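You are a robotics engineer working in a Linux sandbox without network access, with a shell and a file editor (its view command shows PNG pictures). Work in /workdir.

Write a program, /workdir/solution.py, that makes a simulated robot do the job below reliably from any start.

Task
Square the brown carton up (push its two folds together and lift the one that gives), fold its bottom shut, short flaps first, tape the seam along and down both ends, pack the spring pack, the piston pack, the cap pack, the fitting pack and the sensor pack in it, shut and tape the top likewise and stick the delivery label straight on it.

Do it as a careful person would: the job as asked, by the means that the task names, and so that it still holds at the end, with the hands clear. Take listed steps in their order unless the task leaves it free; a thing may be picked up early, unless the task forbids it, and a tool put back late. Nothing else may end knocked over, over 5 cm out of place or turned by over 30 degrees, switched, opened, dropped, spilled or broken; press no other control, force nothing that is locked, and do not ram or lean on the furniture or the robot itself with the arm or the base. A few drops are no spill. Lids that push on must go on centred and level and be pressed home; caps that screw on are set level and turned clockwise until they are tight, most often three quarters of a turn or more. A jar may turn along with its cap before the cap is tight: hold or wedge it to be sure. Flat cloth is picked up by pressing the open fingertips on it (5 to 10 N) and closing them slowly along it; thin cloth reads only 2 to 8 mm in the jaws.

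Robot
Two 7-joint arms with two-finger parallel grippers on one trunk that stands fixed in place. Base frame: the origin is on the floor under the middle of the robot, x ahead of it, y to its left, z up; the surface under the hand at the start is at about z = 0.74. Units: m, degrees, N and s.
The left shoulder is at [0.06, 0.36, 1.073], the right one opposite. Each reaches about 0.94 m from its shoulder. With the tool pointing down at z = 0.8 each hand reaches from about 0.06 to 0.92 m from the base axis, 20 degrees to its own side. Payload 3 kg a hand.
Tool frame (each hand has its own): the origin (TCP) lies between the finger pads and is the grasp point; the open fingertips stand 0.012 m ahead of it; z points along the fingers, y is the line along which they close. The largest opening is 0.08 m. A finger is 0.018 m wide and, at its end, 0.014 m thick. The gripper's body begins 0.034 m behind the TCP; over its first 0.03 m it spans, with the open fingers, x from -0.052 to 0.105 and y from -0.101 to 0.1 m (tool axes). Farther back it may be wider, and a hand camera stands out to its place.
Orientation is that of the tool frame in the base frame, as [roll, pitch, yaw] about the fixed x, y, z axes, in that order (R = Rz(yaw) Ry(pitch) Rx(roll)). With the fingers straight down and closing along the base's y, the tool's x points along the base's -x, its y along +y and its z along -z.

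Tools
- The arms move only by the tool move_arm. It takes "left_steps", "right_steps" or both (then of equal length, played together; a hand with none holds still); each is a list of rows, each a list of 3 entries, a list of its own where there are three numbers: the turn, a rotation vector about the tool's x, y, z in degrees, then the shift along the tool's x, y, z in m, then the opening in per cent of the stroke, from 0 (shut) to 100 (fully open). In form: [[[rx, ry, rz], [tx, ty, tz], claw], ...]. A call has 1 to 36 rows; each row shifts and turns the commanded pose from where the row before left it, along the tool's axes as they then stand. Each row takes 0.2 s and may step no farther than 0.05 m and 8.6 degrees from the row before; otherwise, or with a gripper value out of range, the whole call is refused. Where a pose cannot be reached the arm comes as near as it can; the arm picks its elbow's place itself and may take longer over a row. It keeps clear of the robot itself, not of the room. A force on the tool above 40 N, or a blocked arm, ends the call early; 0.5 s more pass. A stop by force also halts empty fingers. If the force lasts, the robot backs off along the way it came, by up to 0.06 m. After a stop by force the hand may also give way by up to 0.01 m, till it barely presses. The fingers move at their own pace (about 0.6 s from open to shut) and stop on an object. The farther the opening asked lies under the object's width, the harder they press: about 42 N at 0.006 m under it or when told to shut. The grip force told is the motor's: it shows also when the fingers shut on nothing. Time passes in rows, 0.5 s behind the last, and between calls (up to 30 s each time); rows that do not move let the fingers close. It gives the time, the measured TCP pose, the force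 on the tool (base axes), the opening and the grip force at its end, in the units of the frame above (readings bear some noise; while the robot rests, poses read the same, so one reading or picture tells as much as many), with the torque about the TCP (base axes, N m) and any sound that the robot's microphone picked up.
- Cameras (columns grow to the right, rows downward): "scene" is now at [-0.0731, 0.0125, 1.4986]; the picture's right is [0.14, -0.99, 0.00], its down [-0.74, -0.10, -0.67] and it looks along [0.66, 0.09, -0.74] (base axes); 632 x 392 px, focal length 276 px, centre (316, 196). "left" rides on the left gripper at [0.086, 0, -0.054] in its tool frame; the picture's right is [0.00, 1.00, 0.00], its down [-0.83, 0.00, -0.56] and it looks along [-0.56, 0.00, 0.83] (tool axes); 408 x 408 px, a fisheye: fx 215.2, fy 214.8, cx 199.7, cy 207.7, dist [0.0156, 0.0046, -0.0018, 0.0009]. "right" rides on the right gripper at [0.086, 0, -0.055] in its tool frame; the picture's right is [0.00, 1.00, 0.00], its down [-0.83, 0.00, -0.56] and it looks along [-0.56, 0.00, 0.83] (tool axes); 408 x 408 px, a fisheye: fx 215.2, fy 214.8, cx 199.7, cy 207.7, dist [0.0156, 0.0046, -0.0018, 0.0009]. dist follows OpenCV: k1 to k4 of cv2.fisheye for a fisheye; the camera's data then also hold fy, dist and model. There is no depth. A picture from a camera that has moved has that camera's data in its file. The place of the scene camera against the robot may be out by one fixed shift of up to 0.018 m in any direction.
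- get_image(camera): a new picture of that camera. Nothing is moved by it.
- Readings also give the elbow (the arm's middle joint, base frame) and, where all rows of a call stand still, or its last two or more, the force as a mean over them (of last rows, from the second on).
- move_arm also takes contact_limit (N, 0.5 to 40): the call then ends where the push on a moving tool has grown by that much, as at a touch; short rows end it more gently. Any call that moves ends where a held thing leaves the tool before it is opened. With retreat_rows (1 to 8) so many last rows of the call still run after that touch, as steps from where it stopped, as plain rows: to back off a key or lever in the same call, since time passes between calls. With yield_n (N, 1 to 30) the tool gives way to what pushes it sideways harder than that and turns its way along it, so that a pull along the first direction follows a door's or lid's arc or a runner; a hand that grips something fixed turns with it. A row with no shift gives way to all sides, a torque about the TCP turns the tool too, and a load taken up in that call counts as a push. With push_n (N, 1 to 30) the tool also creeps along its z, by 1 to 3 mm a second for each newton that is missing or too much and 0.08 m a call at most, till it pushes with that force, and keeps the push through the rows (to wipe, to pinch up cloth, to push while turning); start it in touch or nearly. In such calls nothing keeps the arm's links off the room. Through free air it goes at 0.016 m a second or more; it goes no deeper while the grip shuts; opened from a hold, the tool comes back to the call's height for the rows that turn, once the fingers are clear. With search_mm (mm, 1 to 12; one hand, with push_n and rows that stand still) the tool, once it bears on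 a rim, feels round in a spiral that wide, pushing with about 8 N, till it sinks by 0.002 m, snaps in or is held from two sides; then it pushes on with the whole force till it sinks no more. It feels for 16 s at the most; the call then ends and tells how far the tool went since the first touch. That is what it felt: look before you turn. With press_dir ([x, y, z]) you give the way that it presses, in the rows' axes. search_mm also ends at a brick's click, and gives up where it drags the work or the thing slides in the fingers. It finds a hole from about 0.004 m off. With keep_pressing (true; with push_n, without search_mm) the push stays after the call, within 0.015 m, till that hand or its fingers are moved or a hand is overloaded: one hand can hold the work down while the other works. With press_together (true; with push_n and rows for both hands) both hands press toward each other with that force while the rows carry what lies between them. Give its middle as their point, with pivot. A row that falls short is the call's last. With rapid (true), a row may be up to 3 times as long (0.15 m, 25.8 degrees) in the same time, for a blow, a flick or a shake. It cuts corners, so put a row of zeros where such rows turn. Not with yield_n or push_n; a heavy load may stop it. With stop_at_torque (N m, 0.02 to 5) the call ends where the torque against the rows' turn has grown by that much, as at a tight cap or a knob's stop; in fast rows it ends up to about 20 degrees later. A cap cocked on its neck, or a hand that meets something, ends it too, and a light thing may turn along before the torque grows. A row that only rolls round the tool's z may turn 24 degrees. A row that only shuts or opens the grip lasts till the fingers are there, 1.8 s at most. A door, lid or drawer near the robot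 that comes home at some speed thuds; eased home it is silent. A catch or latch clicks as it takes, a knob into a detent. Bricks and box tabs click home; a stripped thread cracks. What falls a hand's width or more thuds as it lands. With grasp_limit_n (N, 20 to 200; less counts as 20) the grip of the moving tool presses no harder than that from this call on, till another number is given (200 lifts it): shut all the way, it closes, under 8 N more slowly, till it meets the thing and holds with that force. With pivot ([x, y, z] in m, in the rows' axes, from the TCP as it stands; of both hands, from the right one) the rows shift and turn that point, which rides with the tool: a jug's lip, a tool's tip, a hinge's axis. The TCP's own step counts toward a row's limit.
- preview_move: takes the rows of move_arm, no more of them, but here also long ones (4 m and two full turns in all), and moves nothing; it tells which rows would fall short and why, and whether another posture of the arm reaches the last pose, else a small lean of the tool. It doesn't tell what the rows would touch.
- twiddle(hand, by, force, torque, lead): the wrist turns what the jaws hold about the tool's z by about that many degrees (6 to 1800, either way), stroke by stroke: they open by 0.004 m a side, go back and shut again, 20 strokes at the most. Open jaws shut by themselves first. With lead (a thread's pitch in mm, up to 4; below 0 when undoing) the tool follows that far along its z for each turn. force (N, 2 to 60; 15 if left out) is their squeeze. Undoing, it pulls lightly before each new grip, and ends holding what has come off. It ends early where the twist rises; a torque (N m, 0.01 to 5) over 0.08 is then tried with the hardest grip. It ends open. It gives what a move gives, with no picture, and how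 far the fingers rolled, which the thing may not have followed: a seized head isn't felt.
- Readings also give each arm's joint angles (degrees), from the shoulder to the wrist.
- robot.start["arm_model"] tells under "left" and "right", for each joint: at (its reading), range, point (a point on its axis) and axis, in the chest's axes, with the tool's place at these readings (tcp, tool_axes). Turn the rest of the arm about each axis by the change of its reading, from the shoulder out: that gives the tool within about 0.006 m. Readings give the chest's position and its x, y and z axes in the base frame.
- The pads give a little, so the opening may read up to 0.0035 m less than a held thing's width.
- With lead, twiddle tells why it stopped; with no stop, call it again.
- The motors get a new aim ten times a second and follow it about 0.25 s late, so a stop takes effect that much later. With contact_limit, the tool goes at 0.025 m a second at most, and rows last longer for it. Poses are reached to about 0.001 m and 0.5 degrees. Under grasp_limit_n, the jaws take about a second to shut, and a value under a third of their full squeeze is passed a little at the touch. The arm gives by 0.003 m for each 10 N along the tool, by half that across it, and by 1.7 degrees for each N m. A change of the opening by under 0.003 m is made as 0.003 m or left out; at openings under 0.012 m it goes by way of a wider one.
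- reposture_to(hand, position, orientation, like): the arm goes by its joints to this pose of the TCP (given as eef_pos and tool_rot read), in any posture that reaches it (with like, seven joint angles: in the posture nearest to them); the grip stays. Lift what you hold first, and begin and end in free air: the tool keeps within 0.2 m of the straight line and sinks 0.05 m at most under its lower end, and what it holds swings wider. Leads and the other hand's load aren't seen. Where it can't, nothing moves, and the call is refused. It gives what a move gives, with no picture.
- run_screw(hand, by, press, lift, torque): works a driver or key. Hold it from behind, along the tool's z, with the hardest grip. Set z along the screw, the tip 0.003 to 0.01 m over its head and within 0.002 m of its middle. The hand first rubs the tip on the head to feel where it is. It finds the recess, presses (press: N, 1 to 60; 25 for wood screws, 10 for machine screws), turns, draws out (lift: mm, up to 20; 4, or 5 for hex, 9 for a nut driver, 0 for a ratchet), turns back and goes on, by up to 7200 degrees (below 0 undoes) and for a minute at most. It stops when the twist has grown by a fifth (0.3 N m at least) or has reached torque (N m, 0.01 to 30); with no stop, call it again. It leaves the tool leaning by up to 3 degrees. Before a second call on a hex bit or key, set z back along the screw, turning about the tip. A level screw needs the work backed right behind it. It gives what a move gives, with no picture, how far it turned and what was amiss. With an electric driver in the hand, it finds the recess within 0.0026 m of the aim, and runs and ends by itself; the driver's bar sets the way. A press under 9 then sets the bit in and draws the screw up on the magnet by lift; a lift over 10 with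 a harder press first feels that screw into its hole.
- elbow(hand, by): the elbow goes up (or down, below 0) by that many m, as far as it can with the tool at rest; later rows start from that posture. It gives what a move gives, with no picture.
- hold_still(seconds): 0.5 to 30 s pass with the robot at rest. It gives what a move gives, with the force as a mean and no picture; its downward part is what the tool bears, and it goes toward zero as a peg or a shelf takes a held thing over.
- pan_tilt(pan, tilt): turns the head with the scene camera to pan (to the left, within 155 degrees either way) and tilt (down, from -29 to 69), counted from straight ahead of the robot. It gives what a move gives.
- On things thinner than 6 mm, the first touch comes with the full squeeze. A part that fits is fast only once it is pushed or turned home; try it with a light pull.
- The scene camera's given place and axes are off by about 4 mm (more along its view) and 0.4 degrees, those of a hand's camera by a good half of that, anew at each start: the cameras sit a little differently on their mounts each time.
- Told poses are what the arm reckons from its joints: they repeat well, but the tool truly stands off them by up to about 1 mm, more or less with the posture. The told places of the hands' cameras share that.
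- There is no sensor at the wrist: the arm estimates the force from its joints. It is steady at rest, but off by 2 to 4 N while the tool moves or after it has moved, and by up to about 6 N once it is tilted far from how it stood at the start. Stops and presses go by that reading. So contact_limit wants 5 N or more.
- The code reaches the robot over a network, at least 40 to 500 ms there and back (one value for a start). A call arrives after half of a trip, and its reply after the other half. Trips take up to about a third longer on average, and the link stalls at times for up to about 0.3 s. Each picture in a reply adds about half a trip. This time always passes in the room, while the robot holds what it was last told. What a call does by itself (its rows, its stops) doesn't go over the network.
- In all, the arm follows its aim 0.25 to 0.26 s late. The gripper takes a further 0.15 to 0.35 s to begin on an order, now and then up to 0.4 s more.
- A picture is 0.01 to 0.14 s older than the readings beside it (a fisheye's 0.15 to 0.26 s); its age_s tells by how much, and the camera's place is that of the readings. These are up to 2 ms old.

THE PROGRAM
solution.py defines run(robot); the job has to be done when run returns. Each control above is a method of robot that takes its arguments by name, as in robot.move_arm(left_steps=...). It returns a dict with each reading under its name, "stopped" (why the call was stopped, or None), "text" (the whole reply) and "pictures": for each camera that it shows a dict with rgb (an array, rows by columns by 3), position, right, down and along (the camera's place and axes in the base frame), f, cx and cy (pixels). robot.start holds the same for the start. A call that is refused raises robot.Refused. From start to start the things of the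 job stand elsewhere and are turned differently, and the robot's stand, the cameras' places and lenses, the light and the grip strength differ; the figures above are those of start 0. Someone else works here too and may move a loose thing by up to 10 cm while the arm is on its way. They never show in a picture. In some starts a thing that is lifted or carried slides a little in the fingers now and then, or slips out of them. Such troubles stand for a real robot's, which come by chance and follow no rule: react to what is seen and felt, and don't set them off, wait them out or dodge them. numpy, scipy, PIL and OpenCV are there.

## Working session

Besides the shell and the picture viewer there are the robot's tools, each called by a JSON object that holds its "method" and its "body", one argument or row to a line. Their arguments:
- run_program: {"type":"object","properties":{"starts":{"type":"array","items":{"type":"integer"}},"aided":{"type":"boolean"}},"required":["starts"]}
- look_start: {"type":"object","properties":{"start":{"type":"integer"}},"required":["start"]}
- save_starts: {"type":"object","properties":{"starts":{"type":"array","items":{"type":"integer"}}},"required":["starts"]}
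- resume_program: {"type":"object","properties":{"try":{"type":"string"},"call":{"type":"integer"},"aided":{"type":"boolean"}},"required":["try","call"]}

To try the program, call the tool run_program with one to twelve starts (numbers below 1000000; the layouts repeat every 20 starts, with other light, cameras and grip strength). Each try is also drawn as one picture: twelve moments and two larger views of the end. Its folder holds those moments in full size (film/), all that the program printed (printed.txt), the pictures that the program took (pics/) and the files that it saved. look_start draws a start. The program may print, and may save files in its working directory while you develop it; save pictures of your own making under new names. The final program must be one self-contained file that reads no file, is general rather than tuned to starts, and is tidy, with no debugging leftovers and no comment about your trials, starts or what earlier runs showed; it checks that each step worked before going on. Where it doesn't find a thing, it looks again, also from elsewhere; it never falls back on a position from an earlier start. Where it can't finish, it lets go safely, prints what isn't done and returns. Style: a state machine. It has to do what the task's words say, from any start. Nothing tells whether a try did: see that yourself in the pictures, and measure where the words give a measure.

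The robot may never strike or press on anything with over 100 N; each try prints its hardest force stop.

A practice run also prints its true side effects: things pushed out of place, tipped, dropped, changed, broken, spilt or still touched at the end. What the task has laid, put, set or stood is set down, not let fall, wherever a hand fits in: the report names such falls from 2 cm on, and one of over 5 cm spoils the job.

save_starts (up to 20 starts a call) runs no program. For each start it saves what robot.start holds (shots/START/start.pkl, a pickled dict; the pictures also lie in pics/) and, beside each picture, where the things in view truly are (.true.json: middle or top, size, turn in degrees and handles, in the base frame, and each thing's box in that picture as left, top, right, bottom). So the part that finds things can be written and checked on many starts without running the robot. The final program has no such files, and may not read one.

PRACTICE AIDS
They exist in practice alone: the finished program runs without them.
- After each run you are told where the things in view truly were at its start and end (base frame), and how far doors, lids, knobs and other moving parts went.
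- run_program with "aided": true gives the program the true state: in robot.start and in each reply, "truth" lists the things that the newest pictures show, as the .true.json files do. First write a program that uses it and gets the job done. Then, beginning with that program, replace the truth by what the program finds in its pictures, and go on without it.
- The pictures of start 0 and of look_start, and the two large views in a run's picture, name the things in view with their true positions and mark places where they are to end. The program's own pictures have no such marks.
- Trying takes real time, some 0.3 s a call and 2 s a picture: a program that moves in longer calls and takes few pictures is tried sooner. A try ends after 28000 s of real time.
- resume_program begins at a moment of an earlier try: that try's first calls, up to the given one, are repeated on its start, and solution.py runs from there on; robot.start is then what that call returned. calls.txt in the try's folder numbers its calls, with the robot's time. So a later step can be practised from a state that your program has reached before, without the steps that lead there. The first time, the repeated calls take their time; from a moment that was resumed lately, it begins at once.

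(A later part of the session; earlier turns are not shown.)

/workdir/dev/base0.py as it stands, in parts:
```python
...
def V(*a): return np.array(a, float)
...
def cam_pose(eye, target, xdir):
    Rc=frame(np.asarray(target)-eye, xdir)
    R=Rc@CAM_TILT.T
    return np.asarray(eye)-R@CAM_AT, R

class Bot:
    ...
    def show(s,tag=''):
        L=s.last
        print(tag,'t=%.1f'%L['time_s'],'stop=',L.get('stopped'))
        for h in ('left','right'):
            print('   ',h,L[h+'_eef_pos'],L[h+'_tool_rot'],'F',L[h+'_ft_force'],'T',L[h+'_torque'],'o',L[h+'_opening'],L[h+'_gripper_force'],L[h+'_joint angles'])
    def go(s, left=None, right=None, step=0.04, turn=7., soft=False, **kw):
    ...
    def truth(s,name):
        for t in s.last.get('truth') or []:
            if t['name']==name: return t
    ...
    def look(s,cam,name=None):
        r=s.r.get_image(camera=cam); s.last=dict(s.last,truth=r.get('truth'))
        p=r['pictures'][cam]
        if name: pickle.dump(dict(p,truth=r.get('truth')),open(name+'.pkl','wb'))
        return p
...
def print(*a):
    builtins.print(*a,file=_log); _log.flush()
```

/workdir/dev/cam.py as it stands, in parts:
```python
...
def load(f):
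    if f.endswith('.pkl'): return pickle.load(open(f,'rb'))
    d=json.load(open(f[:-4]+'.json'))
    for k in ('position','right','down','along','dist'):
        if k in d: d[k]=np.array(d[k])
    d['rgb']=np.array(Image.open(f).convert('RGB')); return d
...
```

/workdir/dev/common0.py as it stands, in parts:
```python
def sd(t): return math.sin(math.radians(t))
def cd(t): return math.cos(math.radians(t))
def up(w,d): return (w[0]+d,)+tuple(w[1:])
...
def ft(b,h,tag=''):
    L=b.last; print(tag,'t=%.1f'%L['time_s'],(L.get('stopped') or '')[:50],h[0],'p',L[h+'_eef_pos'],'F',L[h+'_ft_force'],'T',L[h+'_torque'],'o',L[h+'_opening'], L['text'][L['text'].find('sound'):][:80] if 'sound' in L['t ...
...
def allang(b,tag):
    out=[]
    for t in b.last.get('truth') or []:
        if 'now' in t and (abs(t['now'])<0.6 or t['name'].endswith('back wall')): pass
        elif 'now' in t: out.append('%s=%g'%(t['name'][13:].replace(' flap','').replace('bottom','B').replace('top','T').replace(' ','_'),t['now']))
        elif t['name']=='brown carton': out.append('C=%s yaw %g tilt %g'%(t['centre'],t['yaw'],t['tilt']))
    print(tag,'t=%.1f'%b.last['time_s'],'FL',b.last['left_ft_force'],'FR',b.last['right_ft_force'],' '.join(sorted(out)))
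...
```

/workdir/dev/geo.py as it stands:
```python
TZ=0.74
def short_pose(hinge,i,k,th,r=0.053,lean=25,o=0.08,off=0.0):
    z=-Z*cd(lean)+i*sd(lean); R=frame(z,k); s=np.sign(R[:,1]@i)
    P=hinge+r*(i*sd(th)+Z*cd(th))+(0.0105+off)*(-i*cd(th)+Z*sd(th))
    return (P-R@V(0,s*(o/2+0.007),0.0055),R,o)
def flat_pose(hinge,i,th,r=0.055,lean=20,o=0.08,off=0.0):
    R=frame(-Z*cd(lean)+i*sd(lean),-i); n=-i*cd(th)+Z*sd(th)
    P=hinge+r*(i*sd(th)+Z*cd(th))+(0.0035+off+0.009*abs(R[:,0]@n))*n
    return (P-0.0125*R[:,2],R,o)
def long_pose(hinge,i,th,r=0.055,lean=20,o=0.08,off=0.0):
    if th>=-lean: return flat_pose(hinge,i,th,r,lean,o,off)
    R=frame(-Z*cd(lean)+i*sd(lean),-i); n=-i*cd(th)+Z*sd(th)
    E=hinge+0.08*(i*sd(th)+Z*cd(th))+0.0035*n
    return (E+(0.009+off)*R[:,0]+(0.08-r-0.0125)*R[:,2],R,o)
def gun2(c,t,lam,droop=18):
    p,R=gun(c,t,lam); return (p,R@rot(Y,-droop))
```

```bash
cd /workdir; d=$(./last); echo $d; cat $d/log.txt | cut -c1-260; tail -2 $d/calls.txt; cat > dev/crop.py <<'E'
import sys,pickle,cv2,numpy as np
# crop.py x0 y0 x1 y1 scale cols files
x0,y0,x1,y1=map(int,sys.argv[1:5]); s=float(sys.argv[5]); c=int(sys.argv[6]); I=[]
for f in sys.argv[7:]:
    a=pickle.load(open(f,'rb'))['rgb'] if f.endswith('pkl') else cv2.imread(f)[...,::-1]
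    a=cv2.resize(np.clip(a[y0:y1,x0:x1]*1.5,0,255).astype(np.uint8),None,fx=s,fy=s,interpolation=cv2.INTER_CUBIC)
    cv2.putText(a,f.split('/')[-1],(3,12),0,0.45,(255,255,0)); I.append(a)
while len(I)%c: I.append(0*I[0])
cv2.imwrite('/workdir/v/a.png',np.vstack([np.hstack(I[i:i+c]) for i in range(0,len(I),c)])[...,::-1])
E
python3 dev/crop.py 300 100 480 280 2 3 $d/s[0-6].pkl
```

```text
/workdir/runs/032_start13
held t=286.1 FL [-0.1, 1.6, 11.7] FR [2.5, -1.2, 2.4] C=[0.622, -0.222, 0.871] yaw 6 tilt 90 back_B=90.3 back_T=0.6 front_B=90.3 front_T=1.3 left_B=90 left_wall=89.9 right_wall=89.9
go -0.05 0.007 t=289.6  r p [0.5666, -0.1436, 1.1176] F [4.0, -0.7, 4.3] T [-0.51, 0.01, 0.66] o 0.0221 
go -0.1 0.007 t=292.4  r p [0.4846, -0.1514, 1.1146] F [3.3, 0.1, 3.2] T [-0.35, -0.17, 0.59] o 0.0221 
go -0.12 0.007 t=294.4  r p [0.4342, -0.1564, 1.1064] F [1.4, -0.7, 3.3] T [-0.19, -0.4, 0.75] o 0.0221 
go -0.126 0.004 t=295.6  r p [0.4131, -0.1583, 1.0959] F [1.6, 0.3, -4.0] T [-0.49, 0.09, 0.7] o 0.0221 
go -0.129 -0.003 t=296.9  r p [0.3945, -0.1596, 1.086] F [-6.1, 0.1, 8.7] T [-0.31, -0.04, 0.42] o 0.0221 
go -0.129 -0.015 t=298.5  r p [0.3748, -0.1617, 1.0561] F [1.0, -0.5, -3.1] T [-0.42, 0.29, 0.66] o 0.0221 
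go -0.129 -0.035 t=299.7  r p [0.3746, -0.1614, 1.0364] F [1.5, -0.6, -4.2] T [-0.43, 0.28, 0.76] o 0.0221 
go -0.129 -0.055 t=300.9  r p [0.3746, -0.1615, 1.0161] F [0.1, -1.3, -5.5] T [-0.26, 0.24, 0.63] o 0.0221 
go -0.129 -0.07 t=301.9  r p [0.3744, -0.1609, 1.0014] F [0.9, -0.3, -4.3] T [-0.49, 0.23, 0.59] o 0.0221 
down t=301.9 FL [1.8, 1.8, 12.5] FR [0.9, -0.3, -4.3] C=[0.624, -0.222, 0.871] yaw 6 tilt 90 back_B=90.2 back_T=0.6 front_B=90.2 left_B=89.9 left_wall=89.9 right_wall=89.9
 t=301.9 stop= None
    left [0.6295, -0.077, 0.9389] [179.8, 35.2, 95.7] F [1.8, 1.8, 12.5] T [0.13, 0.47, -0.13] o 0.0797 0.2 [-12.0, 45.1, 52.2, 105.0, -10.3, 23.8, -51.3]
    right [0.3744, -0.1609, 1.0014] [105.6, -39.6, 162.1] F [0.9, -0.3, -4.3] T [-0.49, 0.23, 0.59] o 0.0221 22.2 [-12.6, -21.1, 17.4, 168.1, 96.4, 79.0, -16.0]
tilt 42 t=303.2  r p [0.389, -0.1598, 1.0113] F [-2.4, -0.5, -2.5] T [-0.44, 0.51, 0.59] o 0.0221 
tilt 36 t=304.2  r p [0.4044, -0.158, 1.0224] F [-10.1, -1.1, 2.1] T [-0.49, 0.54, 0.53] o 0.0227 
tilt 30 t=305.4  r p [0.4218, -0.1557, 1.0301] F [-11.1, -3.7, 4.6] T [-0.22, 0.68, 0.72] o 0.0237 
tilt 24 t=306.4  r p [0.4394, -0.1546, 1.0385] F [-13.8, -2.6, 13.2] T [-0.17, 0.67, 0.72] o 0.025 
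tilted t=306.4 FL [4.4, 1.4, 9.8] FR [-13.8, -2.6, 13.2] C=[0.632, -0.22, 0.871] yaw 7 tilt 90 back_B=90.2 back_T=0.8 front_B=90.2 left_B=89.9 left_wall=89.9 right_wall=89.9
{'name': 'red tape gun', 'centre': [0.465, -0.152, 1.01], 'size': [0.307, 0.125, 0.058], 'yaw': 10.0, 'tilt': 91, 'foot_top_z': [0.845, 1.175], 'handles': [[0.425, -0.157, 1.096]]}
off -0.14 t=307.6  r p [0.4324, -0.1557, 1.0338] F [0.7, 0.1, -1.8] T [-0.38, 0.26, 0.78] o 0.025 
off -0.16 t=308.9  r p [0.4127, -0.158, 1.0336] F [1.7, 0.8, -4.5] T [-0.31, 0.16, 0.61] o 0.0221 
off -0.19 t=310.4  r p [0.382, -0.1602, 1.0329] F [2.8, 1.4, -4.5] T [-0.45, 0.14, 0.79] o 0.0221 
off t=310.4 FL [4.1, 0.1, 9.5] FR [2.8, 1.4, -4.5] C=[0.632, -0.22, 0.871] yaw 7 tilt 90 back_B=90.2 front_B=90.2 left_B=89.9 left_wall=89.9 right_wall=89.9
STOP t=314.8 stop= stopped in row 15 (right hand): the held thing left the tool; the commanded pose is now the measured one
    left [0.6293, -0.0769, 0.9391] [179.9, 35.2, 95.8] F [0.5, 0.2, 1.8] T [0.04, 0.28, -0.34] o 0.08 0.1 [-12.1, 45.0, 52.2, 105.0, -10.3, 23.8, -51.3]
    right [0.5512, -0.3767, 1.1029] [149.6, -69.3, 124.3] F [1.0, -1.2, 0.0] T [-0.39, 0.09, 0.67] o 0.0 16.3 [-27.4, 6.2, 2.9, 119.4, 59.5, 99.7, 36.8]
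STOP t=314.8 stopped in row 15 (right hand): the held thing left the tool FL [0.5, 0.2, 1.8] FR [1.0, -1.2, 0.0] C=[0.632, -0.22, 0.871] yaw 7 tilt 90 back_B=90.2 front_B=90.2 front_T=1.2 left_B=89.9 left_wall=89.9 right_wall=89.9
Traceback (most recent call last):
  File "solution.py", line 116, in run
    try: main(robot)
         ~~~~^^^^^^^
  File "solution.py", line 167, in main
    b.go(right=gun2(V(0.55,-0.38,0.92),-a,10),step=0.02); ft(b,'right','away'); b.look('scene','s3'); allang(b,'away')
    ~~~~^^^^^^^^^^^^^^^^^^^^^^^^^^^^^^^^^^^^^^^^^^^^^^^^
  File "solution.py", line 63, in go
    s.show('STOP'); s.angles('STOP'); s.look('scene','sstop'); raise RuntimeError(s.last['stopped'])
                                                               ^^^^^^^^^^^^^^^^^^^^^^^^^^^^^^^^^^^^^
RuntimeError: stopped in row 15 (right hand): the held thing left the tool; the commanded pose is now the measured one

real 125.67275381088257
184 314.8 s move_arm
185 314.9 s get_image
```

View /workdir/v/a.png

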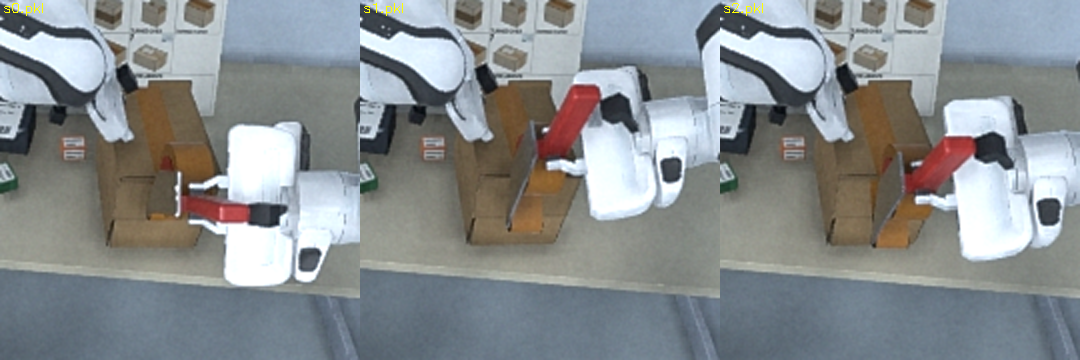

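```bash
cd /workdir; d=$(./last); ls $d $d/film; python3 dev/crop.py 300 100 520 330 3 1 $d/sstop.pkl
```

```text
/workdir/runs/032_start13:
calls.txt
film
film.png
log.txt
pics
printed.txt
s0.pkl
s1.pkl
s2.pkl
solution.py
sstop.pkl

/workdir/runs/032_start13/film:
00_243s.png
01_257s.png
02_274s.png
03_274s.png
04_274s.png
05_290s.png
06_302s.png
07_307s.png
08_310s.png
09_310s.png
10_315s.png
11_315s.png
```

View /workdir/v/a.png

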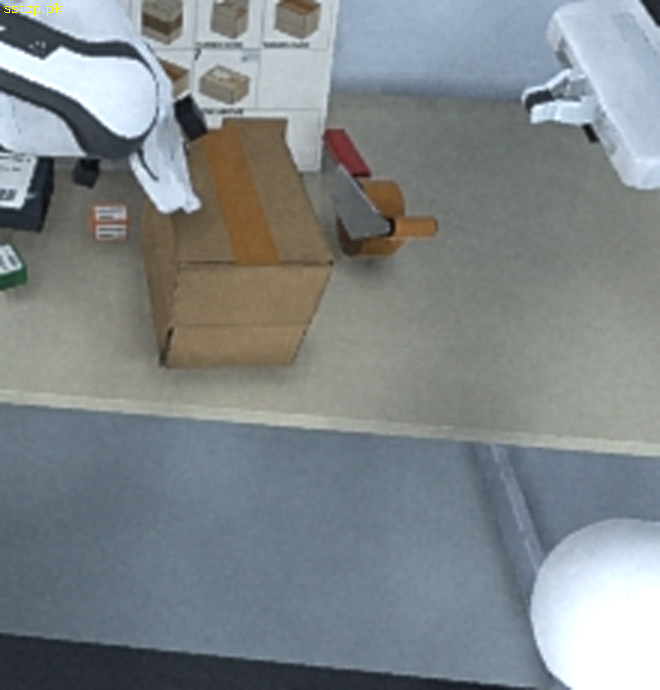

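View /workdir/runs/032_start13/film.png

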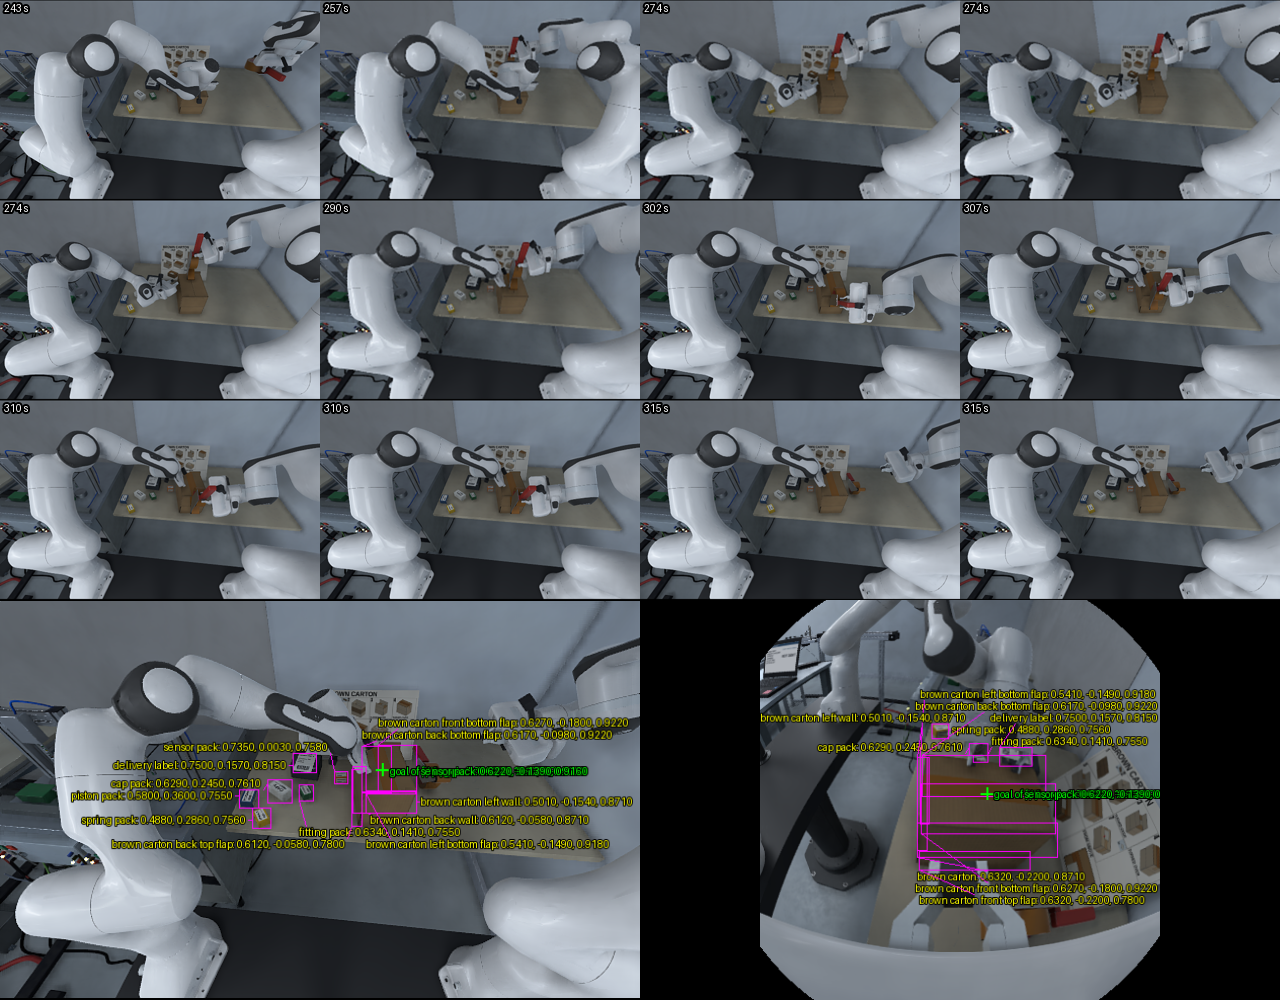

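```bash
cd /workdir; sed -n '160,172p' runs/032_start13/calls.txt; cat > dev/ex15.py <<'E'
def main(robot):
    b=Bot(robot); b.cmd['right'][2]=0; b.cmd['left'][2]=0.08
    C=V(0.6145,-0.1405,0.9255); a=V(cd(5.6),sd(5.6),0); w=V(-sd(5.6),cd(5.6),0)
    def G(s,dz,lam): return gun2(C+s*a+dz*Z,-a,lam)
    b.cmd['right'][:2]=G(-0.10,0.007,20)
    def F(off): return long_pose(C+0.08*w+0.02*a-0.0035*Z,-w,90,r=0.025,lean=35,off=off)
    b.cmd['left'][:2]=F(-0.007)[:2]
    b.go(left=F(-0.011))
    for s,dz,lam in ((-0.120,0.007,30),(-0.127,0.007,35),(-0.130,0.003,40),(-0.129,-0.005,42),(-0.126,-0.015,45),(-0.124,-0.025,48),(-0.123,-0.04,48),(-0.123,-0.055,48)):
        b.go(right=G(s,dz,lam),step=0.004,turn=3); ft(b,'right','go %g %g'%(s,dz))
    b.look('scene','s0'); allang(b,'down'); print(b.truth('red tape gun'))
    for s in (-0.14,-0.16,-0.19):
        b.go(right=G(s,-0.055,48),step=0.008); ft(b,'right','off %g'%s)
    b.look('scene','s1'); allang(b,'off'); print(b.truth('red tape gun'))
    b.go(right=up(G(-0.19,-0.055,30),-0.06*w),step=0.01); ft(b,'right','side'); b.look('scene','s2')
    b.go(right=up(G(-0.19,-0.055,20),-0.15*w),step=0.01); ft(b,'right','side'); b.look('scene','s3'); allang(b,'side')
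E
cat dev/base0.py dev/common0.py dev/geo.py dev/ex15.py > solution.py
```

```text
160 274.0 s get_image
161 274.2 s get_image
162 282.1 s move_arm
163 284.7 s move_arm
164 286.1 s move_arm
165 289.6 s move_arm
166 292.4 s move_arm
167 294.4 s move_arm
168 295.6 s move_arm
169 296.9 s move_arm
170 298.5 s move_arm
171 299.7 s move_arm
172 300.9 s move_arm
```

{"method": "resume_program", "body": {
  "try": "032_start13",
  "call": 166,
  "aided": true
}}

```text
start 13: the program ran to its end; ended at 317 s after 18 calls; force stops 0; side effects: sp carton back bottom is still touched; sp gun is still touched; picture: runs/033_start13/film.png
truly, at the start (base frame, m): brown carton middle [0.536, -0.172, 0.742], turned -85.0 degrees; spring pack middle [0.488, 0.286, 0.756], turned 34.0 degrees; brown carton inside top [0.492, -0.176, 0.823], turned -85.0 degrees; piston pack middle [0.543, 0.091, 0.755], turned 63.0 degrees; cap pack middle [0.629, 0.245, 0.761], turned 54.0 degrees; fitting pack middle [0.634, 0.141, 0.755], turned 30.0 degrees; sensor pack middle [0.735, 0.003, 0.758], turned -82.0 degrees; delivery label middle [0.75, 0.157, 0.815], turned -95.0 degrees; brown carton left wall middle [0.532, -0.132, 0.748], turned to 2.0 degrees (shut 90.0, open 0.0); brown carton left bottom flap middle [0.445, -0.141, 0.748], turned to 0.0 degrees (shut 90.0, open 0.0); brown carton front bottom flap middle [0.445, -0.181, 0.742], turned to 0.0 degrees (shut 90.0, open 0.0); brown carton left top flap middle [0.62, -0.124, 0.748], turned to 0.0 degrees (shut 90.0, open 0.0); brown carton back wall middle [0.552, -0.331, 0.751], turned to 178.0 degrees (shut 90.0, open 0.0); brown carton back bottom flap middle [0.461, -0.34, 0.751], turned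 to 0.0 degrees (shut 90.0, open 0.0); brown carton front top flap middle [0.627, -0.163, 0.742], turned to 0.0 degrees (shut 90.0, open 0.0); label feeder middle [0.775, 0.155, 0.777], turned -95.0 degrees
truly, at the end (base frame, m): brown carton middle [0.622, -0.223, 0.871], turned 6.0 degrees; spring pack middle [0.488, 0.286, 0.756], turned 34.0 degrees; brown carton inside top [0.614, -0.142, 0.916], turned 6.0 degrees; piston pack middle [0.58, 0.36, 0.755], turned 0.0 degrees; cap pack middle [0.629, 0.245, 0.761], turned 54.0 degrees; fitting pack middle [0.634, 0.141, 0.755], turned 30.0 degrees; sensor pack middle [0.735, 0.003, 0.758], turned -82.0 degrees; delivery label middle [0.75, 0.157, 0.815], turned -95.0 degrees; brown carton back bottom flap middle [0.611, -0.1, 0.922], turned to 90.2 degrees (shut 90.0, open 0.0); red tape gun middle [0.469, -0.303, 1.019], turned 5.0 degrees; brown carton back wall middle [0.607, -0.06, 0.871], turned to 90.1 degrees (shut 90.0, open 0.0); brown carton front bottom flap middle [0.618, -0.182, 0.922], turned to 90.2 degrees (shut 90.0, open 0.0); brown carton left bottom flap middle [0.534, -0.149, 0.918], turned to 89.9 degrees (shut 90.0, open 0.0); brown carton back top flap middle [0.607, -0.06, 0.78], turned to 0.3 degrees (shut 90.0, open 0.0); brown carton left wall middle [0.493, -0.153, 0.871], turned to 89.9 degrees (shut 90.0, open 0.0); brown carton left top flap middle [0.493, -0.153, 0.784], turned to 0.0 degrees (shut 90.0, open 0.0)
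truly, parts that move: brown carton left wall turns from 90 (shut) to 0 (open) degrees: 2 at the start, 2 to 89.9 on the way, 89.9 at the end; brown carton left bottom flap turns from 90 (shut) to 0 (open) degrees: 0 at the start, 0 to 90 on the way, 89.9 at the end; brown carton front bottom flap turns from 90 (shut) to 0 (open) degrees: 0 at the start, 0 to 90.3 on the way, 90.2 at the end; brown carton left top flap turns from 90 (shut) to 0 (open) degrees: 0 at the start, 0 to 0 on the way, 0 at the end; brown carton back wall turns from 90 (shut) to 0 (open) degrees: 178 at the start, 90.1 to 178 on the way, 90.1 at the end; brown carton back bottom flap turns from 90 (shut) to 0 (open) degrees: 0 at the start, 0 to 90.3 on the way, 90.2 at the end; brown carton front top flap turns from 90 (shut) to 0 (open) degrees: 0 at the start, 0 to 0 on the way, 0 at the end; brown carton back top flap turns from 90 (shut) to 0 (open) degrees: 1.1 at the start, 0.2 to 1.1 on the way, 0.3 at the end
```

```bash
cd /workdir; d=$(./last); echo $d; cat $d/log.txt | cut -c1-260; python3 dev/crop.py 320 130 480 280 2.5 4 $d/s[0-6].pkl
```

```text
/workdir/runs/033_start13
go -0.12 0.007 t=296.4  r p [0.4338, -0.1561, 1.1062] F [1.2, -2.2, 1.4] T [-0.44, -0.26, 0.66] o 0.0221 
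go -0.127 0.007 t=298.4  r p [0.4124, -0.1583, 1.0992] F [1.0, -0.3, -4.4] T [-0.35, 0.23, 0.71] o 0.0221 
go -0.13 0.003 t=300.2  r p [0.395, -0.1593, 1.0882] F [2.1, 0.8, -5.0] T [-0.49, 0.21, 0.63] o 0.0221 
go -0.129 -0.005 t=301.6  r p [0.3881, -0.1601, 1.0806] F [-3.4, -1.2, -0.7] T [-0.43, 0.74, 0.64] o 0.0221 
go -0.126 -0.015 t=303.0  r p [0.3845, -0.1602, 1.062] F [-1.5, 0.5, -2.9] T [-0.52, 0.8, 0.69] o 0.0227 
go -0.124 -0.025 t=304.7  r p [0.3789, -0.1608, 1.046] F [-0.1, -0.5, -3.8] T [-0.48, 0.72, 0.78] o 0.023 
go -0.123 -0.04 t=306.1  r p [0.3803, -0.1608, 1.0315] F [-3.8, -0.4, -4.6] T [-0.37, 0.52, 0.44] o 0.023 
go -0.123 -0.055 t=307.6  r p [0.3803, -0.1606, 1.0158] F [-1.3, 0.1, -3.1] T [-0.53, 0.69, 0.56] o 0.023 
down t=307.6 FL [-1.1, 1.4, 19.6] FR [-1.3, 0.1, -3.1] back_B=90.2 front_B=90.2 left_B=89.9 left_wall=89.9
{'name': 'red tape gun', 'centre': [0.419, -0.158, 1.0], 'size': [0.307, 0.125, 0.058], 'yaw': 5.0, 'tilt': 90, 'foot_top_z': [0.846, 1.155], 'handles': [[0.342, -0.164, 1.056]]}
off -0.14 t=309.0  r p [0.3636, -0.1625, 1.0163] F [1.6, 1.0, -3.9] T [-0.43, 0.18, 0.62] o 0.023 
off -0.16 t=310.3  r p [0.3441, -0.1646, 1.0157] F [2.7, 0.6, -4.1] T [-0.44, 0.28, 0.75] o 0.023 
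OFF right 0.0293 0.0 time_s: 311.4 | left_eef_pos: [0.6283, -0.0782, 0.939] | left_tool_rot: [179.9, 35.3, 95.5] | left_ft_force: [-1.0, 0.7, 17.6] | left_torque: [0.0, 0.46, -0.27] | left_opening: 0.08 | left_gripper_force: 0.1 | left_joint angles: [-12.0, 45
off -0.19 t=311.4  r p [0.3442, -0.1644, 1.0159] F [2.5, 0.9, -3.6] T [-0.48, 0.31, 0.73] o 0.023 
off t=311.4 FL [-1.0, 0.7, 17.6] FR [2.5, 0.9, -3.6] back_B=90.2 front_B=90.2 left_B=89.9 left_wall=89.9
{'name': 'red tape gun', 'centre': [0.383, -0.162, 1.001], 'size': [0.307, 0.125, 0.058], 'yaw': 5.0, 'tilt': 90, 'foot_top_z': [0.848, 1.154], 'handles': [[0.306, -0.168, 1.056]]}
OFF right 0.0298 0.1 time_s: 314.0 | left_eef_pos: [0.6283, -0.0781, 0.939] | left_tool_rot: [179.9, 35.3, 95.5] | left_ft_force: [-1.2, 1.6, 17.6] | left_torque: [0.02, 0.49, -0.26] | left_opening: 0.08 | left_gripper_force: 0.0 | left_joint angles: [-12.0, 4
side t=314.0  r p [0.4006, -0.2192, 1.0425] F [0.2, -0.3, -3.9] T [-0.57, 0.08, 0.56] o 0.0224 
OFF right 0.0298 0.3 time_s: 316.8 | left_eef_pos: [0.6283, -0.0781, 0.939] | left_tool_rot: [179.9, 35.3, 95.5] | left_ft_force: [-1.6, 1.5, 18.0] | left_torque: [0.02, 0.48, -0.25] | left_opening: 0.08 | left_gripper_force: 0.0 | left_joint angles: [-12.0, 4
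side t=316.8  r p [0.4401, -0.3056, 1.0498] F [0.1, 0.7, -5.3] T [-0.28, 0.29, 0.46] o 0.0221 
side t=316.8 FL [-1.6, 1.5, 18.0] FR [0.1, 0.7, -5.3] back_B=90.2 front_B=90.2 left_B=89.9 left_wall=89.9
real 74.53184819221497
```

View /workdir/v/a.png

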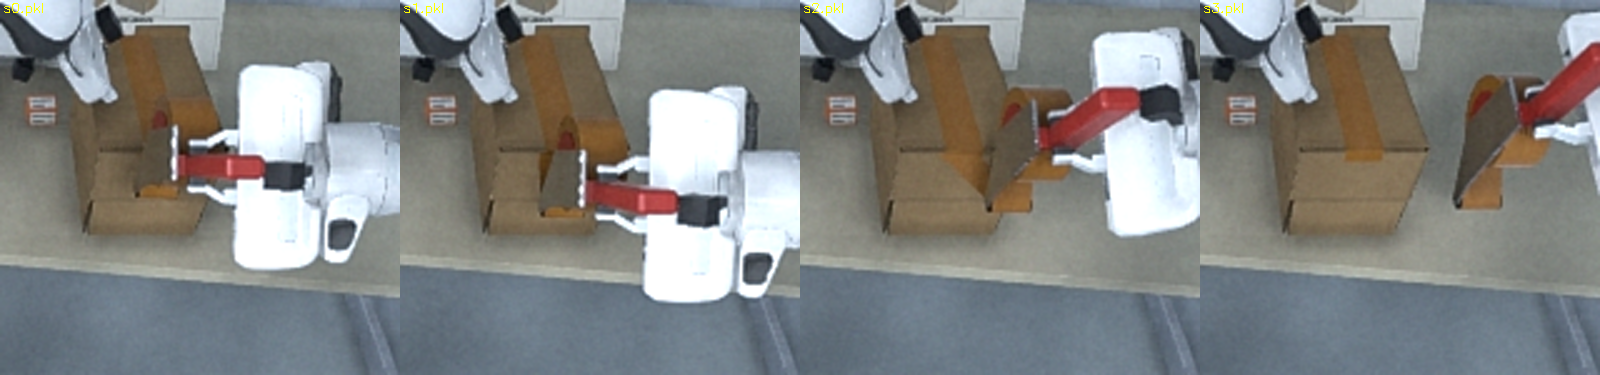

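```bash
cd /workdir; cat > dev/ex16.py <<'E'
def main(robot):
    b=Bot(robot); b.cmd['right'][2]=0; b.cmd['left'][2]=0.08
    C=V(0.6145,-0.1405,0.9255); a=V(cd(5.6),sd(5.6),0); w=V(-sd(5.6),cd(5.6),0)
    def G(s,dz,lam): return gun2(C+s*a+dz*Z,-a,lam)
    b.cmd['right'][:2]=G(0.05,0.007,8)
    b.go(left=cam_pose(C+0.2*w+0.05*Z+0.02*a,C+0.02*a,w+Z)); b.look('left','s0')
    b.go(right=G(0.05,0.035,8),step=0.006); ft(b,'right','lift'); b.look('left','s1'); allang(b,'lift')
    b.go(right=G(0.05,0.007,8),step=0.006); ft(b,'right','down')
    b.go(right=[G(0.045,0.0095,8),G(0.0,0.0095,8)],step=0.006); ft(b,'right','2.5mm')
    b.go(right=G(0.0,0.035,8),step=0.006); ft(b,'right','lift'); b.look('left','s2'); allang(b,'lift')
    b.go(right=G(0.0,0.0095,8),step=0.006); ft(b,'right','down')
    b.go(right=[G(-0.005,0.011,8),G(-0.05,0.011,8)],step=0.006); ft(b,'right','1mm')
    b.go(right=G(-0.05,0.035,8),step=0.006); ft(b,'right','lift'); b.look('left','s3'); allang(b,'lift')
    b.go(right=G(-0.05,0.06,8),step=0.006); ft(b,'right','lift'); b.look('left','s4'); allang(b,'lift')
    b.go(right=G(-0.05,0.06,-15),step=0.006); ft(b,'right','tilt'); b.look('left','s5'); allang(b,'lift')
    b.go(right=G(-0.05,0.06,-35),step=0.006); ft(b,'right','tilt'); b.look('left','s6'); allang(b,'lift')
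    b.go(right=G(-0.08,0.08,-35),step=0.006); ft(b,'right','pull'); b.look('left','s7'); allang(b,'lift')
E
cat dev/base0.py dev/common0.py dev/geo.py dev/ex16.py > solution.py
```

```text
(no output)
```

{"method": "resume_program", "body": {
  "try": "031_start13",
  "call": 161,
  "aided": true
}}

```text
start 13: the program ran to its end; ended at 301 s after 20 calls; force stops 0; side effects: sp gun is still touched; picture: runs/034_start13/film.png
truly, at the start (base frame, m): brown carton middle [0.536, -0.172, 0.742], turned -85.0 degrees; spring pack middle [0.488, 0.286, 0.756], turned 34.0 degrees; brown carton inside top [0.492, -0.176, 0.823], turned -85.0 degrees; piston pack middle [0.543, 0.091, 0.755], turned 63.0 degrees; cap pack middle [0.629, 0.245, 0.761], turned 54.0 degrees; fitting pack middle [0.634, 0.141, 0.755], turned 30.0 degrees; sensor pack middle [0.735, 0.003, 0.758], turned -82.0 degrees; delivery label middle [0.75, 0.157, 0.815], turned -95.0 degrees; brown carton left wall middle [0.532, -0.132, 0.748], turned to 2.0 degrees (shut 90.0, open 0.0); brown carton left bottom flap middle [0.445, -0.141, 0.748], turned to 0.0 degrees (shut 90.0, open 0.0); brown carton front bottom flap middle [0.445, -0.181, 0.742], turned to 0.0 degrees (shut 90.0, open 0.0); brown carton left top flap middle [0.62, -0.124, 0.748], turned to 0.0 degrees (shut 90.0, open 0.0); brown carton back wall middle [0.552, -0.331, 0.751], turned to 178.0 degrees (shut 90.0, open 0.0); brown carton back bottom flap middle [0.461, -0.34, 0.751], turned to 0.0 degrees (shut 90.0, open 0.0); brown carton front top flap middle [0.627, -0.163, 0.742], turned to 0.0 degrees (shut 90.0, open 0.0); label feeder middle [0.775, 0.155, 0.777], turned -95.0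 degrees
truly, at the end (base frame, m): spring pack middle [0.488, 0.286, 0.756], turned 34.0 degrees; brown carton inside top [0.614, -0.14, 0.916], turned 6.0 degrees; piston pack middle [0.58, 0.36, 0.755], turned 0.0 degrees; cap pack middle [0.629, 0.245, 0.761], turned 54.0 degrees; fitting pack middle [0.634, 0.141, 0.755], turned 30.0 degrees; sensor pack middle [0.735, 0.003, 0.758], turned -82.0 degrees; delivery label middle [0.75, 0.157, 0.815], turned -95.0 degrees; brown carton back wall middle [0.606, -0.059, 0.871], turned to 90.1 degrees (shut 90.0, open 0.0); red tape gun middle [0.657, -0.133, 1.091], turned -174.0 degrees; brown carton back bottom flap middle [0.61, -0.099, 0.922], turned to 90.2 degrees (shut 90.0, open 0.0); brown carton right bottom flap middle [0.695, -0.133, 0.918], turned to 89.9 degrees (shut 90.0, open 0.0); brown carton back top flap middle [0.606, -0.06, 0.78], turned to 1.1 degrees (shut 90.0, open 0.0); brown carton left bottom flap middle [0.533, -0.148, 0.918], turned to 89.9 degrees (shut 90.0, open 0.0); brown carton front bottom flap middle [0.618, -0.181, 0.922], turned to 90.2 degrees (shut 90.0, open 0.0); brown carton right wall middle [0.735, -0.128, 0.871], turned to 89.9 degrees (shut 90.0, open 0.0); brown carton left wall middle [0.493, -0.152, 0.871], turned to 89.9 degrees (shut 90.0, open 0.0)
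truly, parts that move: brown carton left wall turns from 90 (shut) to 0 (open) degrees: 2 at the start, 2 to 89.9 on the way, 89.9 at the end; brown carton left bottom flap turns from 90 (shut) to 0 (open) degrees: 0 at the start, 0 to 90 on the way, 89.9 at the end; brown carton front bottom flap turns from 90 (shut) to 0 (open) degrees: 0 at the start, 0 to 90.3 on the way, 90.2 at the end; brown carton left top flap turns from 90 (shut) to 0 (open) degrees: 0 at the start, 0 to 0 on the way, 0 at the end; brown carton back wall turns from 90 (shut) to 0 (open) degrees: 178 at the start, 90.1 to 178 on the way, 90.1 at the end; brown carton back bottom flap turns from 90 (shut) to 0 (open) degrees: 0 at the start, 0 to 90.3 on the way, 90.2 at the end; brown carton front top flap turns from 90 (shut) to 0 (open) degrees: 0 at the start, 0 to 0 on the way, 0 at the end; brown carton back top flap turns from 90 (shut) to 0 (open) degrees: 1.1 at the start, 1.1 to 1.1 on the way, 1.1 at the end
```

```bash
cd /workdir; d=$(./last); echo $d; cat $d/log.txt | cut -c1-200; python3 dev/crop.py 70 80 340 260 1.6 4 $d/s[0-7].pkl
```

```text
/workdir/runs/034_start13
lift t=278.4  r p [0.6721, -0.1322, 1.1434] F [0.1, -1.0, -4.2] T [-0.39, 0.15, 0.34] o 0.0221 
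lift t=278.4 FL [0.0, 3.2, 2.9] FR [0.1, -1.0, -4.2] back_B=90.3 back_T=1.1 front_B=90.3 left_B=90 left_wall=89.9 right_wall=89.9
down t=280.2  r p [0.6721, -0.1319, 1.1174] F [1.4, -0.2, 2.0] T [-0.53, 0.19, 0.52] o 0.0221 
2.5mm t=282.6  r p [0.6213, -0.1371, 1.1173] F [1.4, -0.3, -1.2] T [-0.27, 0.13, 0.52] o 0.0221 
lift t=284.2  r p [0.6218, -0.1372, 1.1429] F [1.6, -0.9, -6.4] T [-0.11, 0.25, 0.45] o 0.0221 
lift t=284.2 FL [1.6, 3.5, 2.5] FR [1.6, -0.9, -6.4] back_B=90.2 back_T=1.1 front_B=90.2 left_B=90 left_wall=89.9 right_wall=89.9
down t=286.0  r p [0.6223, -0.137, 1.1175] F [1.4, -2.3, -2.5] T [-0.42, 0.16, 0.6] o 0.0221 
1mm t=288.4  r p [0.5724, -0.1423, 1.1179] F [1.5, -2.9, -6.6] T [-0.17, 0.13, 0.63] o 0.0221 
lift t=290.1  r p [0.5722, -0.1416, 1.1421] F [2.1, -0.7, -5.0] T [-0.35, 0.05, 0.49] o 0.0221 
lift t=290.1 FL [1.2, 3.4, 2.8] FR [2.1, -0.7, -5.0] back_B=90.2 back_T=1.1 front_B=90.2 left_B=89.9 left_wall=89.9 right_wall=89.9
lift t=291.9  r p [0.5725, -0.1419, 1.1668] F [1.0, -1.7, -6.3] T [-0.01, 0.08, 0.45] o 0.0221 
lift t=291.9 FL [1.2, 3.5, 2.7] FR [1.0, -1.7, -6.3] back_B=90.2 back_T=1.1 front_B=90.2 left_B=89.9 left_wall=89.9 right_wall=89.9
tilt t=295.2  r p [0.6422, -0.1351, 1.1491] F [0.4, -1.6, -2.9] T [-0.42, 0.03, 0.55] o 0.0221 
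lift t=295.2 FL [1.5, 2.8, 3.2] FR [0.4, -1.6, -2.9] back_B=90.2 back_T=1.1 front_B=90.2 left_B=89.9 left_wall=89.9 right_wall=89.9
tilt t=298.4  r p [0.6937, -0.1298, 1.1124] F [-0.5, -0.4, -3.2] T [-0.49, -0.15, 0.46] o 0.0221 
lift t=298.4 FL [-0.3, 3.7, 2.3] FR [-0.5, -0.4, -3.2] back_B=90.2 back_T=1.1 front_B=90.2 left_B=89.9 left_wall=89.9 right_wall=89.9
pull t=300.6  r p [0.6646, -0.1326, 1.132] F [2.2, -0.7, -4.5] T [-0.3, -0.06, 0.57] o 0.0221 
lift t=300.6 FL [0.2, 3.0, 2.8] FR [2.2, -0.7, -4.5] back_B=90.2 back_T=1.1 front_B=90.2 left_B=89.9 left_wall=89.9 right_wall=89.9
real 69.49100232124329
```

View /workdir/v/a.png

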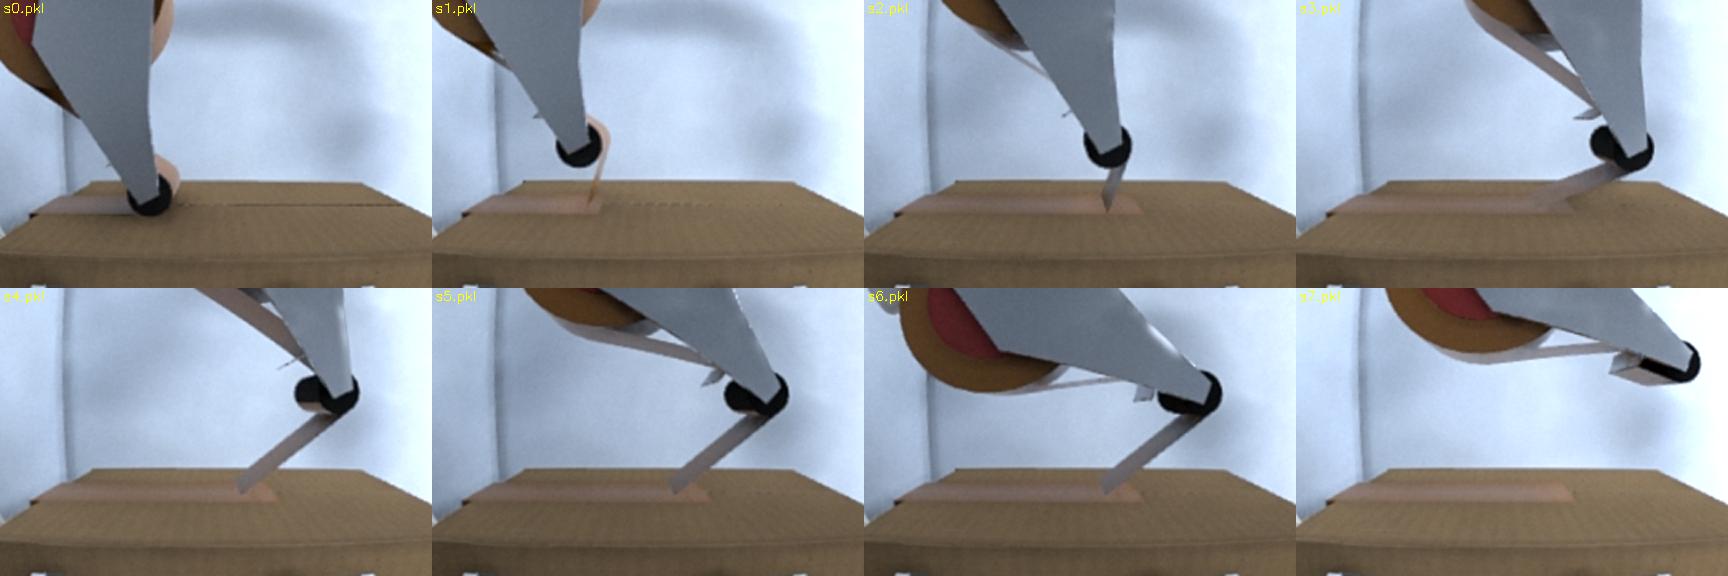

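```bash
cd /workdir
cat > dev/ex15.py <<'E'
def main(robot):
    b=Bot(robot); b.cmd['right'][2]=0; b.cmd['left'][2]=0.08
    C=V(0.6145,-0.1405,0.9255); a=V(cd(5.6),sd(5.6),0); w=V(-sd(5.6),cd(5.6),0)
    def G(s,dz,lam): return gun2(C+s*a+dz*Z,-a,lam)
    b.cmd['right'][:2]=G(-0.10,0.007,20)
    def F(off): return long_pose(C+0.08*w+0.02*a-0.0035*Z,-w,90,r=0.025,lean=35,off=off)
    b.cmd['left'][:2]=F(-0.007)[:2]
    C=C+0.06*a
    b.go(left=F(-0.009),right=G(-0.10,0.007,20),step=0.008); b.go(left=F(-0.011)); b.look('scene'); allang(b,'dragged')
    t=b.truth('brown carton inside'); C=V(t['top'][0],t['top'][1],0.9255); print(C)
    for s,dz,lam in ((-0.120,0.006,35),(-0.127,0.003,50),(-0.128,-0.003,62),(-0.127,-0.012,68),(-0.127,-0.03,68),(-0.127,-0.055,68)):
        b.go(right=G(s,dz,lam),step=0.004,turn=3); ft(b,'right','go %g %g'%(s,dz))
    b.look('scene','s0'); allang(b,'down'); print(b.truth('red tape gun')); b.show()
    b.go(right=G(-0.15,-0.055,68),step=0.008); ft(b,'right','off')
    b.go(right=G(-0.17,-0.085,45),step=0.008); ft(b,'right','off')
    b.go(right=G(-0.18,-0.085,10),step=0.008); ft(b,'right','tilt'); b.look('scene','s1')
    b.go(right=up(G(-0.18,-0.07,10),-0.05*w),step=0.01); ft(b,'right','side'); b.look('scene','s2')
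    b.go(right=up(G(-0.19,-0.055,10),-0.2*w),step=0.02); ft(b,'right','side'); b.look('scene','s3'); allang(b,'side')
    b.go(left=[up(F(0.03),0.03*w),up(F(0.12),0.1*w-0.05*a)])
    b.go(left=cam_pose(C+0.19*a+0.2*w+0.03*Z,C+0.12*a-0.05*Z,Z)); b.look('left','l0'); b.show()
E
cat dev/base0.py dev/common0.py dev/geo.py dev/ex15.py > solution.py
```

```text
(no output)
```

{"method": "resume_program", "body": {
  "try": "032_start13",
  "call": 166,
  "aided": true
}}

```text
start 13: the program ran to its end; ended at 296 s after 3 calls; force stops 0; side effects: sp carton back bottom is still touched; sp gun is still touched; picture: runs/035_start13/film.png
truly, at the start (base frame, m): brown carton middle [0.536, -0.172, 0.742], turned -85.0 degrees; spring pack middle [0.488, 0.286, 0.756], turned 34.0 degrees; brown carton inside top [0.492, -0.176, 0.823], turned -85.0 degrees; piston pack middle [0.543, 0.091, 0.755], turned 63.0 degrees; cap pack middle [0.629, 0.245, 0.761], turned 54.0 degrees; fitting pack middle [0.634, 0.141, 0.755], turned 30.0 degrees; sensor pack middle [0.735, 0.003, 0.758], turned -82.0 degrees; delivery label middle [0.75, 0.157, 0.815], turned -95.0 degrees; brown carton left wall middle [0.532, -0.132, 0.748], turned to 2.0 degrees (shut 90.0, open 0.0); brown carton left bottom flap middle [0.445, -0.141, 0.748], turned to 0.0 degrees (shut 90.0, open 0.0); brown carton front bottom flap middle [0.445, -0.181, 0.742], turned to 0.0 degrees (shut 90.0, open 0.0); brown carton left top flap middle [0.62, -0.124, 0.748], turned to 0.0 degrees (shut 90.0, open 0.0); brown carton back wall middle [0.552, -0.331, 0.751], turned to 178.0 degrees (shut 90.0, open 0.0); brown carton back bottom flap middle [0.461, -0.34, 0.751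], turned to 0.0 degrees (shut 90.0, open 0.0); brown carton front top flap middle [0.627, -0.163, 0.742], turned to 0.0 degrees (shut 90.0, open 0.0); label feeder middle [0.775, 0.155, 0.777], turned -95.0 degrees
truly, at the end (base frame, m): spring pack middle [0.488, 0.286, 0.756], turned 34.0 degrees; piston pack middle [0.58, 0.36, 0.755], turned 0.0 degrees; cap pack middle [0.629, 0.245, 0.761], turned 54.0 degrees; fitting pack middle [0.634, 0.141, 0.755], turned 30.0 degrees; sensor pack middle [0.735, 0.003, 0.758], turned -82.0 degrees; delivery label middle [0.75, 0.157, 0.815], turned -95.0 degrees; brown carton back bottom flap middle [0.667, -0.096, 0.922], turned to 90.3 degrees (shut 90.0, open 0.0); red tape gun middle [0.572, -0.143, 1.086], turned 5.0 degrees; brown carton back wall middle [0.664, -0.055, 0.871], turned to 90.1 degrees (shut 90.0, open 0.0); brown carton front bottom flap middle [0.675, -0.178, 0.922], turned to 90.3 degrees (shut 90.0, open 0.0); brown carton left bottom flap middle [0.59, -0.144, 0.918], turned to 90.0 degrees (shut 90.0, open 0.0); brown carton back top flap middle [0.664, -0.055, 0.78], turned to -0.1 degrees (shut 90.0, open 0.0); brown carton left wall middle [0.55, -0.147, 0.871], turned to 89.9 degrees (shut 90.0, open 0.0); brown carton left top flap middle [0.55, -0.147, 0.784], turned to 0.0 degrees (shut 90.0, open 0.0); label feeder middle [0.775, 0.155, 0.777], turned -95.0 degrees; carton leaflet middle [0.979, -0.107, 0.873], turned -86.0 degrees
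truly, parts that move: brown carton left wall turns from 90 (shut) to 0 (open) degrees: 2 at the start, 2 to 89.9 on the way, 89.9 at the end; brown carton left bottom flap turns from 90 (shut) to 0 (open) degrees: 0 at the start, 0 to 90 on the way, 90 at the end; brown carton front bottom flap turns from 90 (shut) to 0 (open) degrees: 0 at the start, 0 to 90.3 on the way, 90.3 at the end; brown carton left top flap turns from 90 (shut) to 0 (open) degrees: 0 at the start, 0 to 0 on the way, 0 at the end; brown carton back wall turns from 90 (shut) to 0 (open) degrees: 178 at the start, 90.1 to 178 on the way, 90.1 at the end; brown carton back bottom flap turns from 90 (shut) to 0 (open) degrees: 0 at the start, 0 to 90.3 on the way, 90.3 at the end; brown carton front top flap turns from 90 (shut) to 0 (open) degrees: 0 at the start, 0 to 0 on the way, 0 at the end; brown carton back top flap turns from 90 (shut) to 0 (open) degrees: 0.6 at the start, -0.1 to 0.6 on the way, -0.1 at the end
```

```bash
cd /workdir; d=$(./last); echo $d; cat $d/log.txt | cut -c1-220; python3 dev/crop.py 320 120 480 270 2.5 4 $d/s[0-6].pkl; cp v/a.png v/b.png; python3 dev/crop.py 0 0 408 408 1 1 $d/l0.pkl; python3 -c "
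import cv2,numpy as np
a=cv2.imread('v/b.png');b=cv2.imread('v/a.png');b=cv2.resize(b,(375,375));cv2.imwrite('v/a.png',np.hstack([a,b]))"
```

```text
/workdir/runs/035_start13
dragged t=295.4 FL [-6.8, 0.4, 15.9] FR [0.2, -0.8, 2.4] back_B=90.3 front_B=90.3 left_B=90 left_wall=89.9
Traceback (most recent call last):
  File "solution.py", line 116, in run
    try: main(robot)
         ~~~~^^^^^^^
  File "solution.py", line 158, in main
    t=b.truth('brown carton inside'); C=V(t['top'][0],t['top'][1],0.9255); print(C)
                                          ~^^^^^^^
TypeError: 'NoneType' object is not subscriptable

real 11.89986515045166Traceback (most recent call last):
  File "/workdir/dev/crop.py", line 5, in <module>
    a=pickle.load(open(f,'rb'))['rgb'] if f.endswith('pkl') else cv2.imread(f)[...,::-1]
                  ~~~~^^^^^^^^
FileNotFoundError: [Errno 2] No such file or directory: '/workdir/runs/035_start13/s[0-6].pkl'
Traceback (most recent call last):
  File "/workdir/dev/crop.py", line 5, in <module>
    a=pickle.load(open(f,'rb'))['rgb'] if f.endswith('pkl') else cv2.imread(f)[...,::-1]
                  ~~~~^^^^^^^^
FileNotFoundError: [Errno 2] No such file or directory: '/workdir/runs/035_start13/l0.pkl'
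Traceback (most recent call last):
  File "<string>", line 3, in <module>
    a=cv2.imread('v/b.png');b=cv2.imread('v/a.png');b=cv2.resize(b,(375,375));cv2.imwrite('v/a.png',np.hstack([a,b]))
                                                                                                    ~~~~~~~~~^^^^^^^
ValueError: all the input array dimensions except for the concatenation axis must match exactly, but along dimension 0, the array at index 0 has size 576 and the array at index 1 has size 375
```

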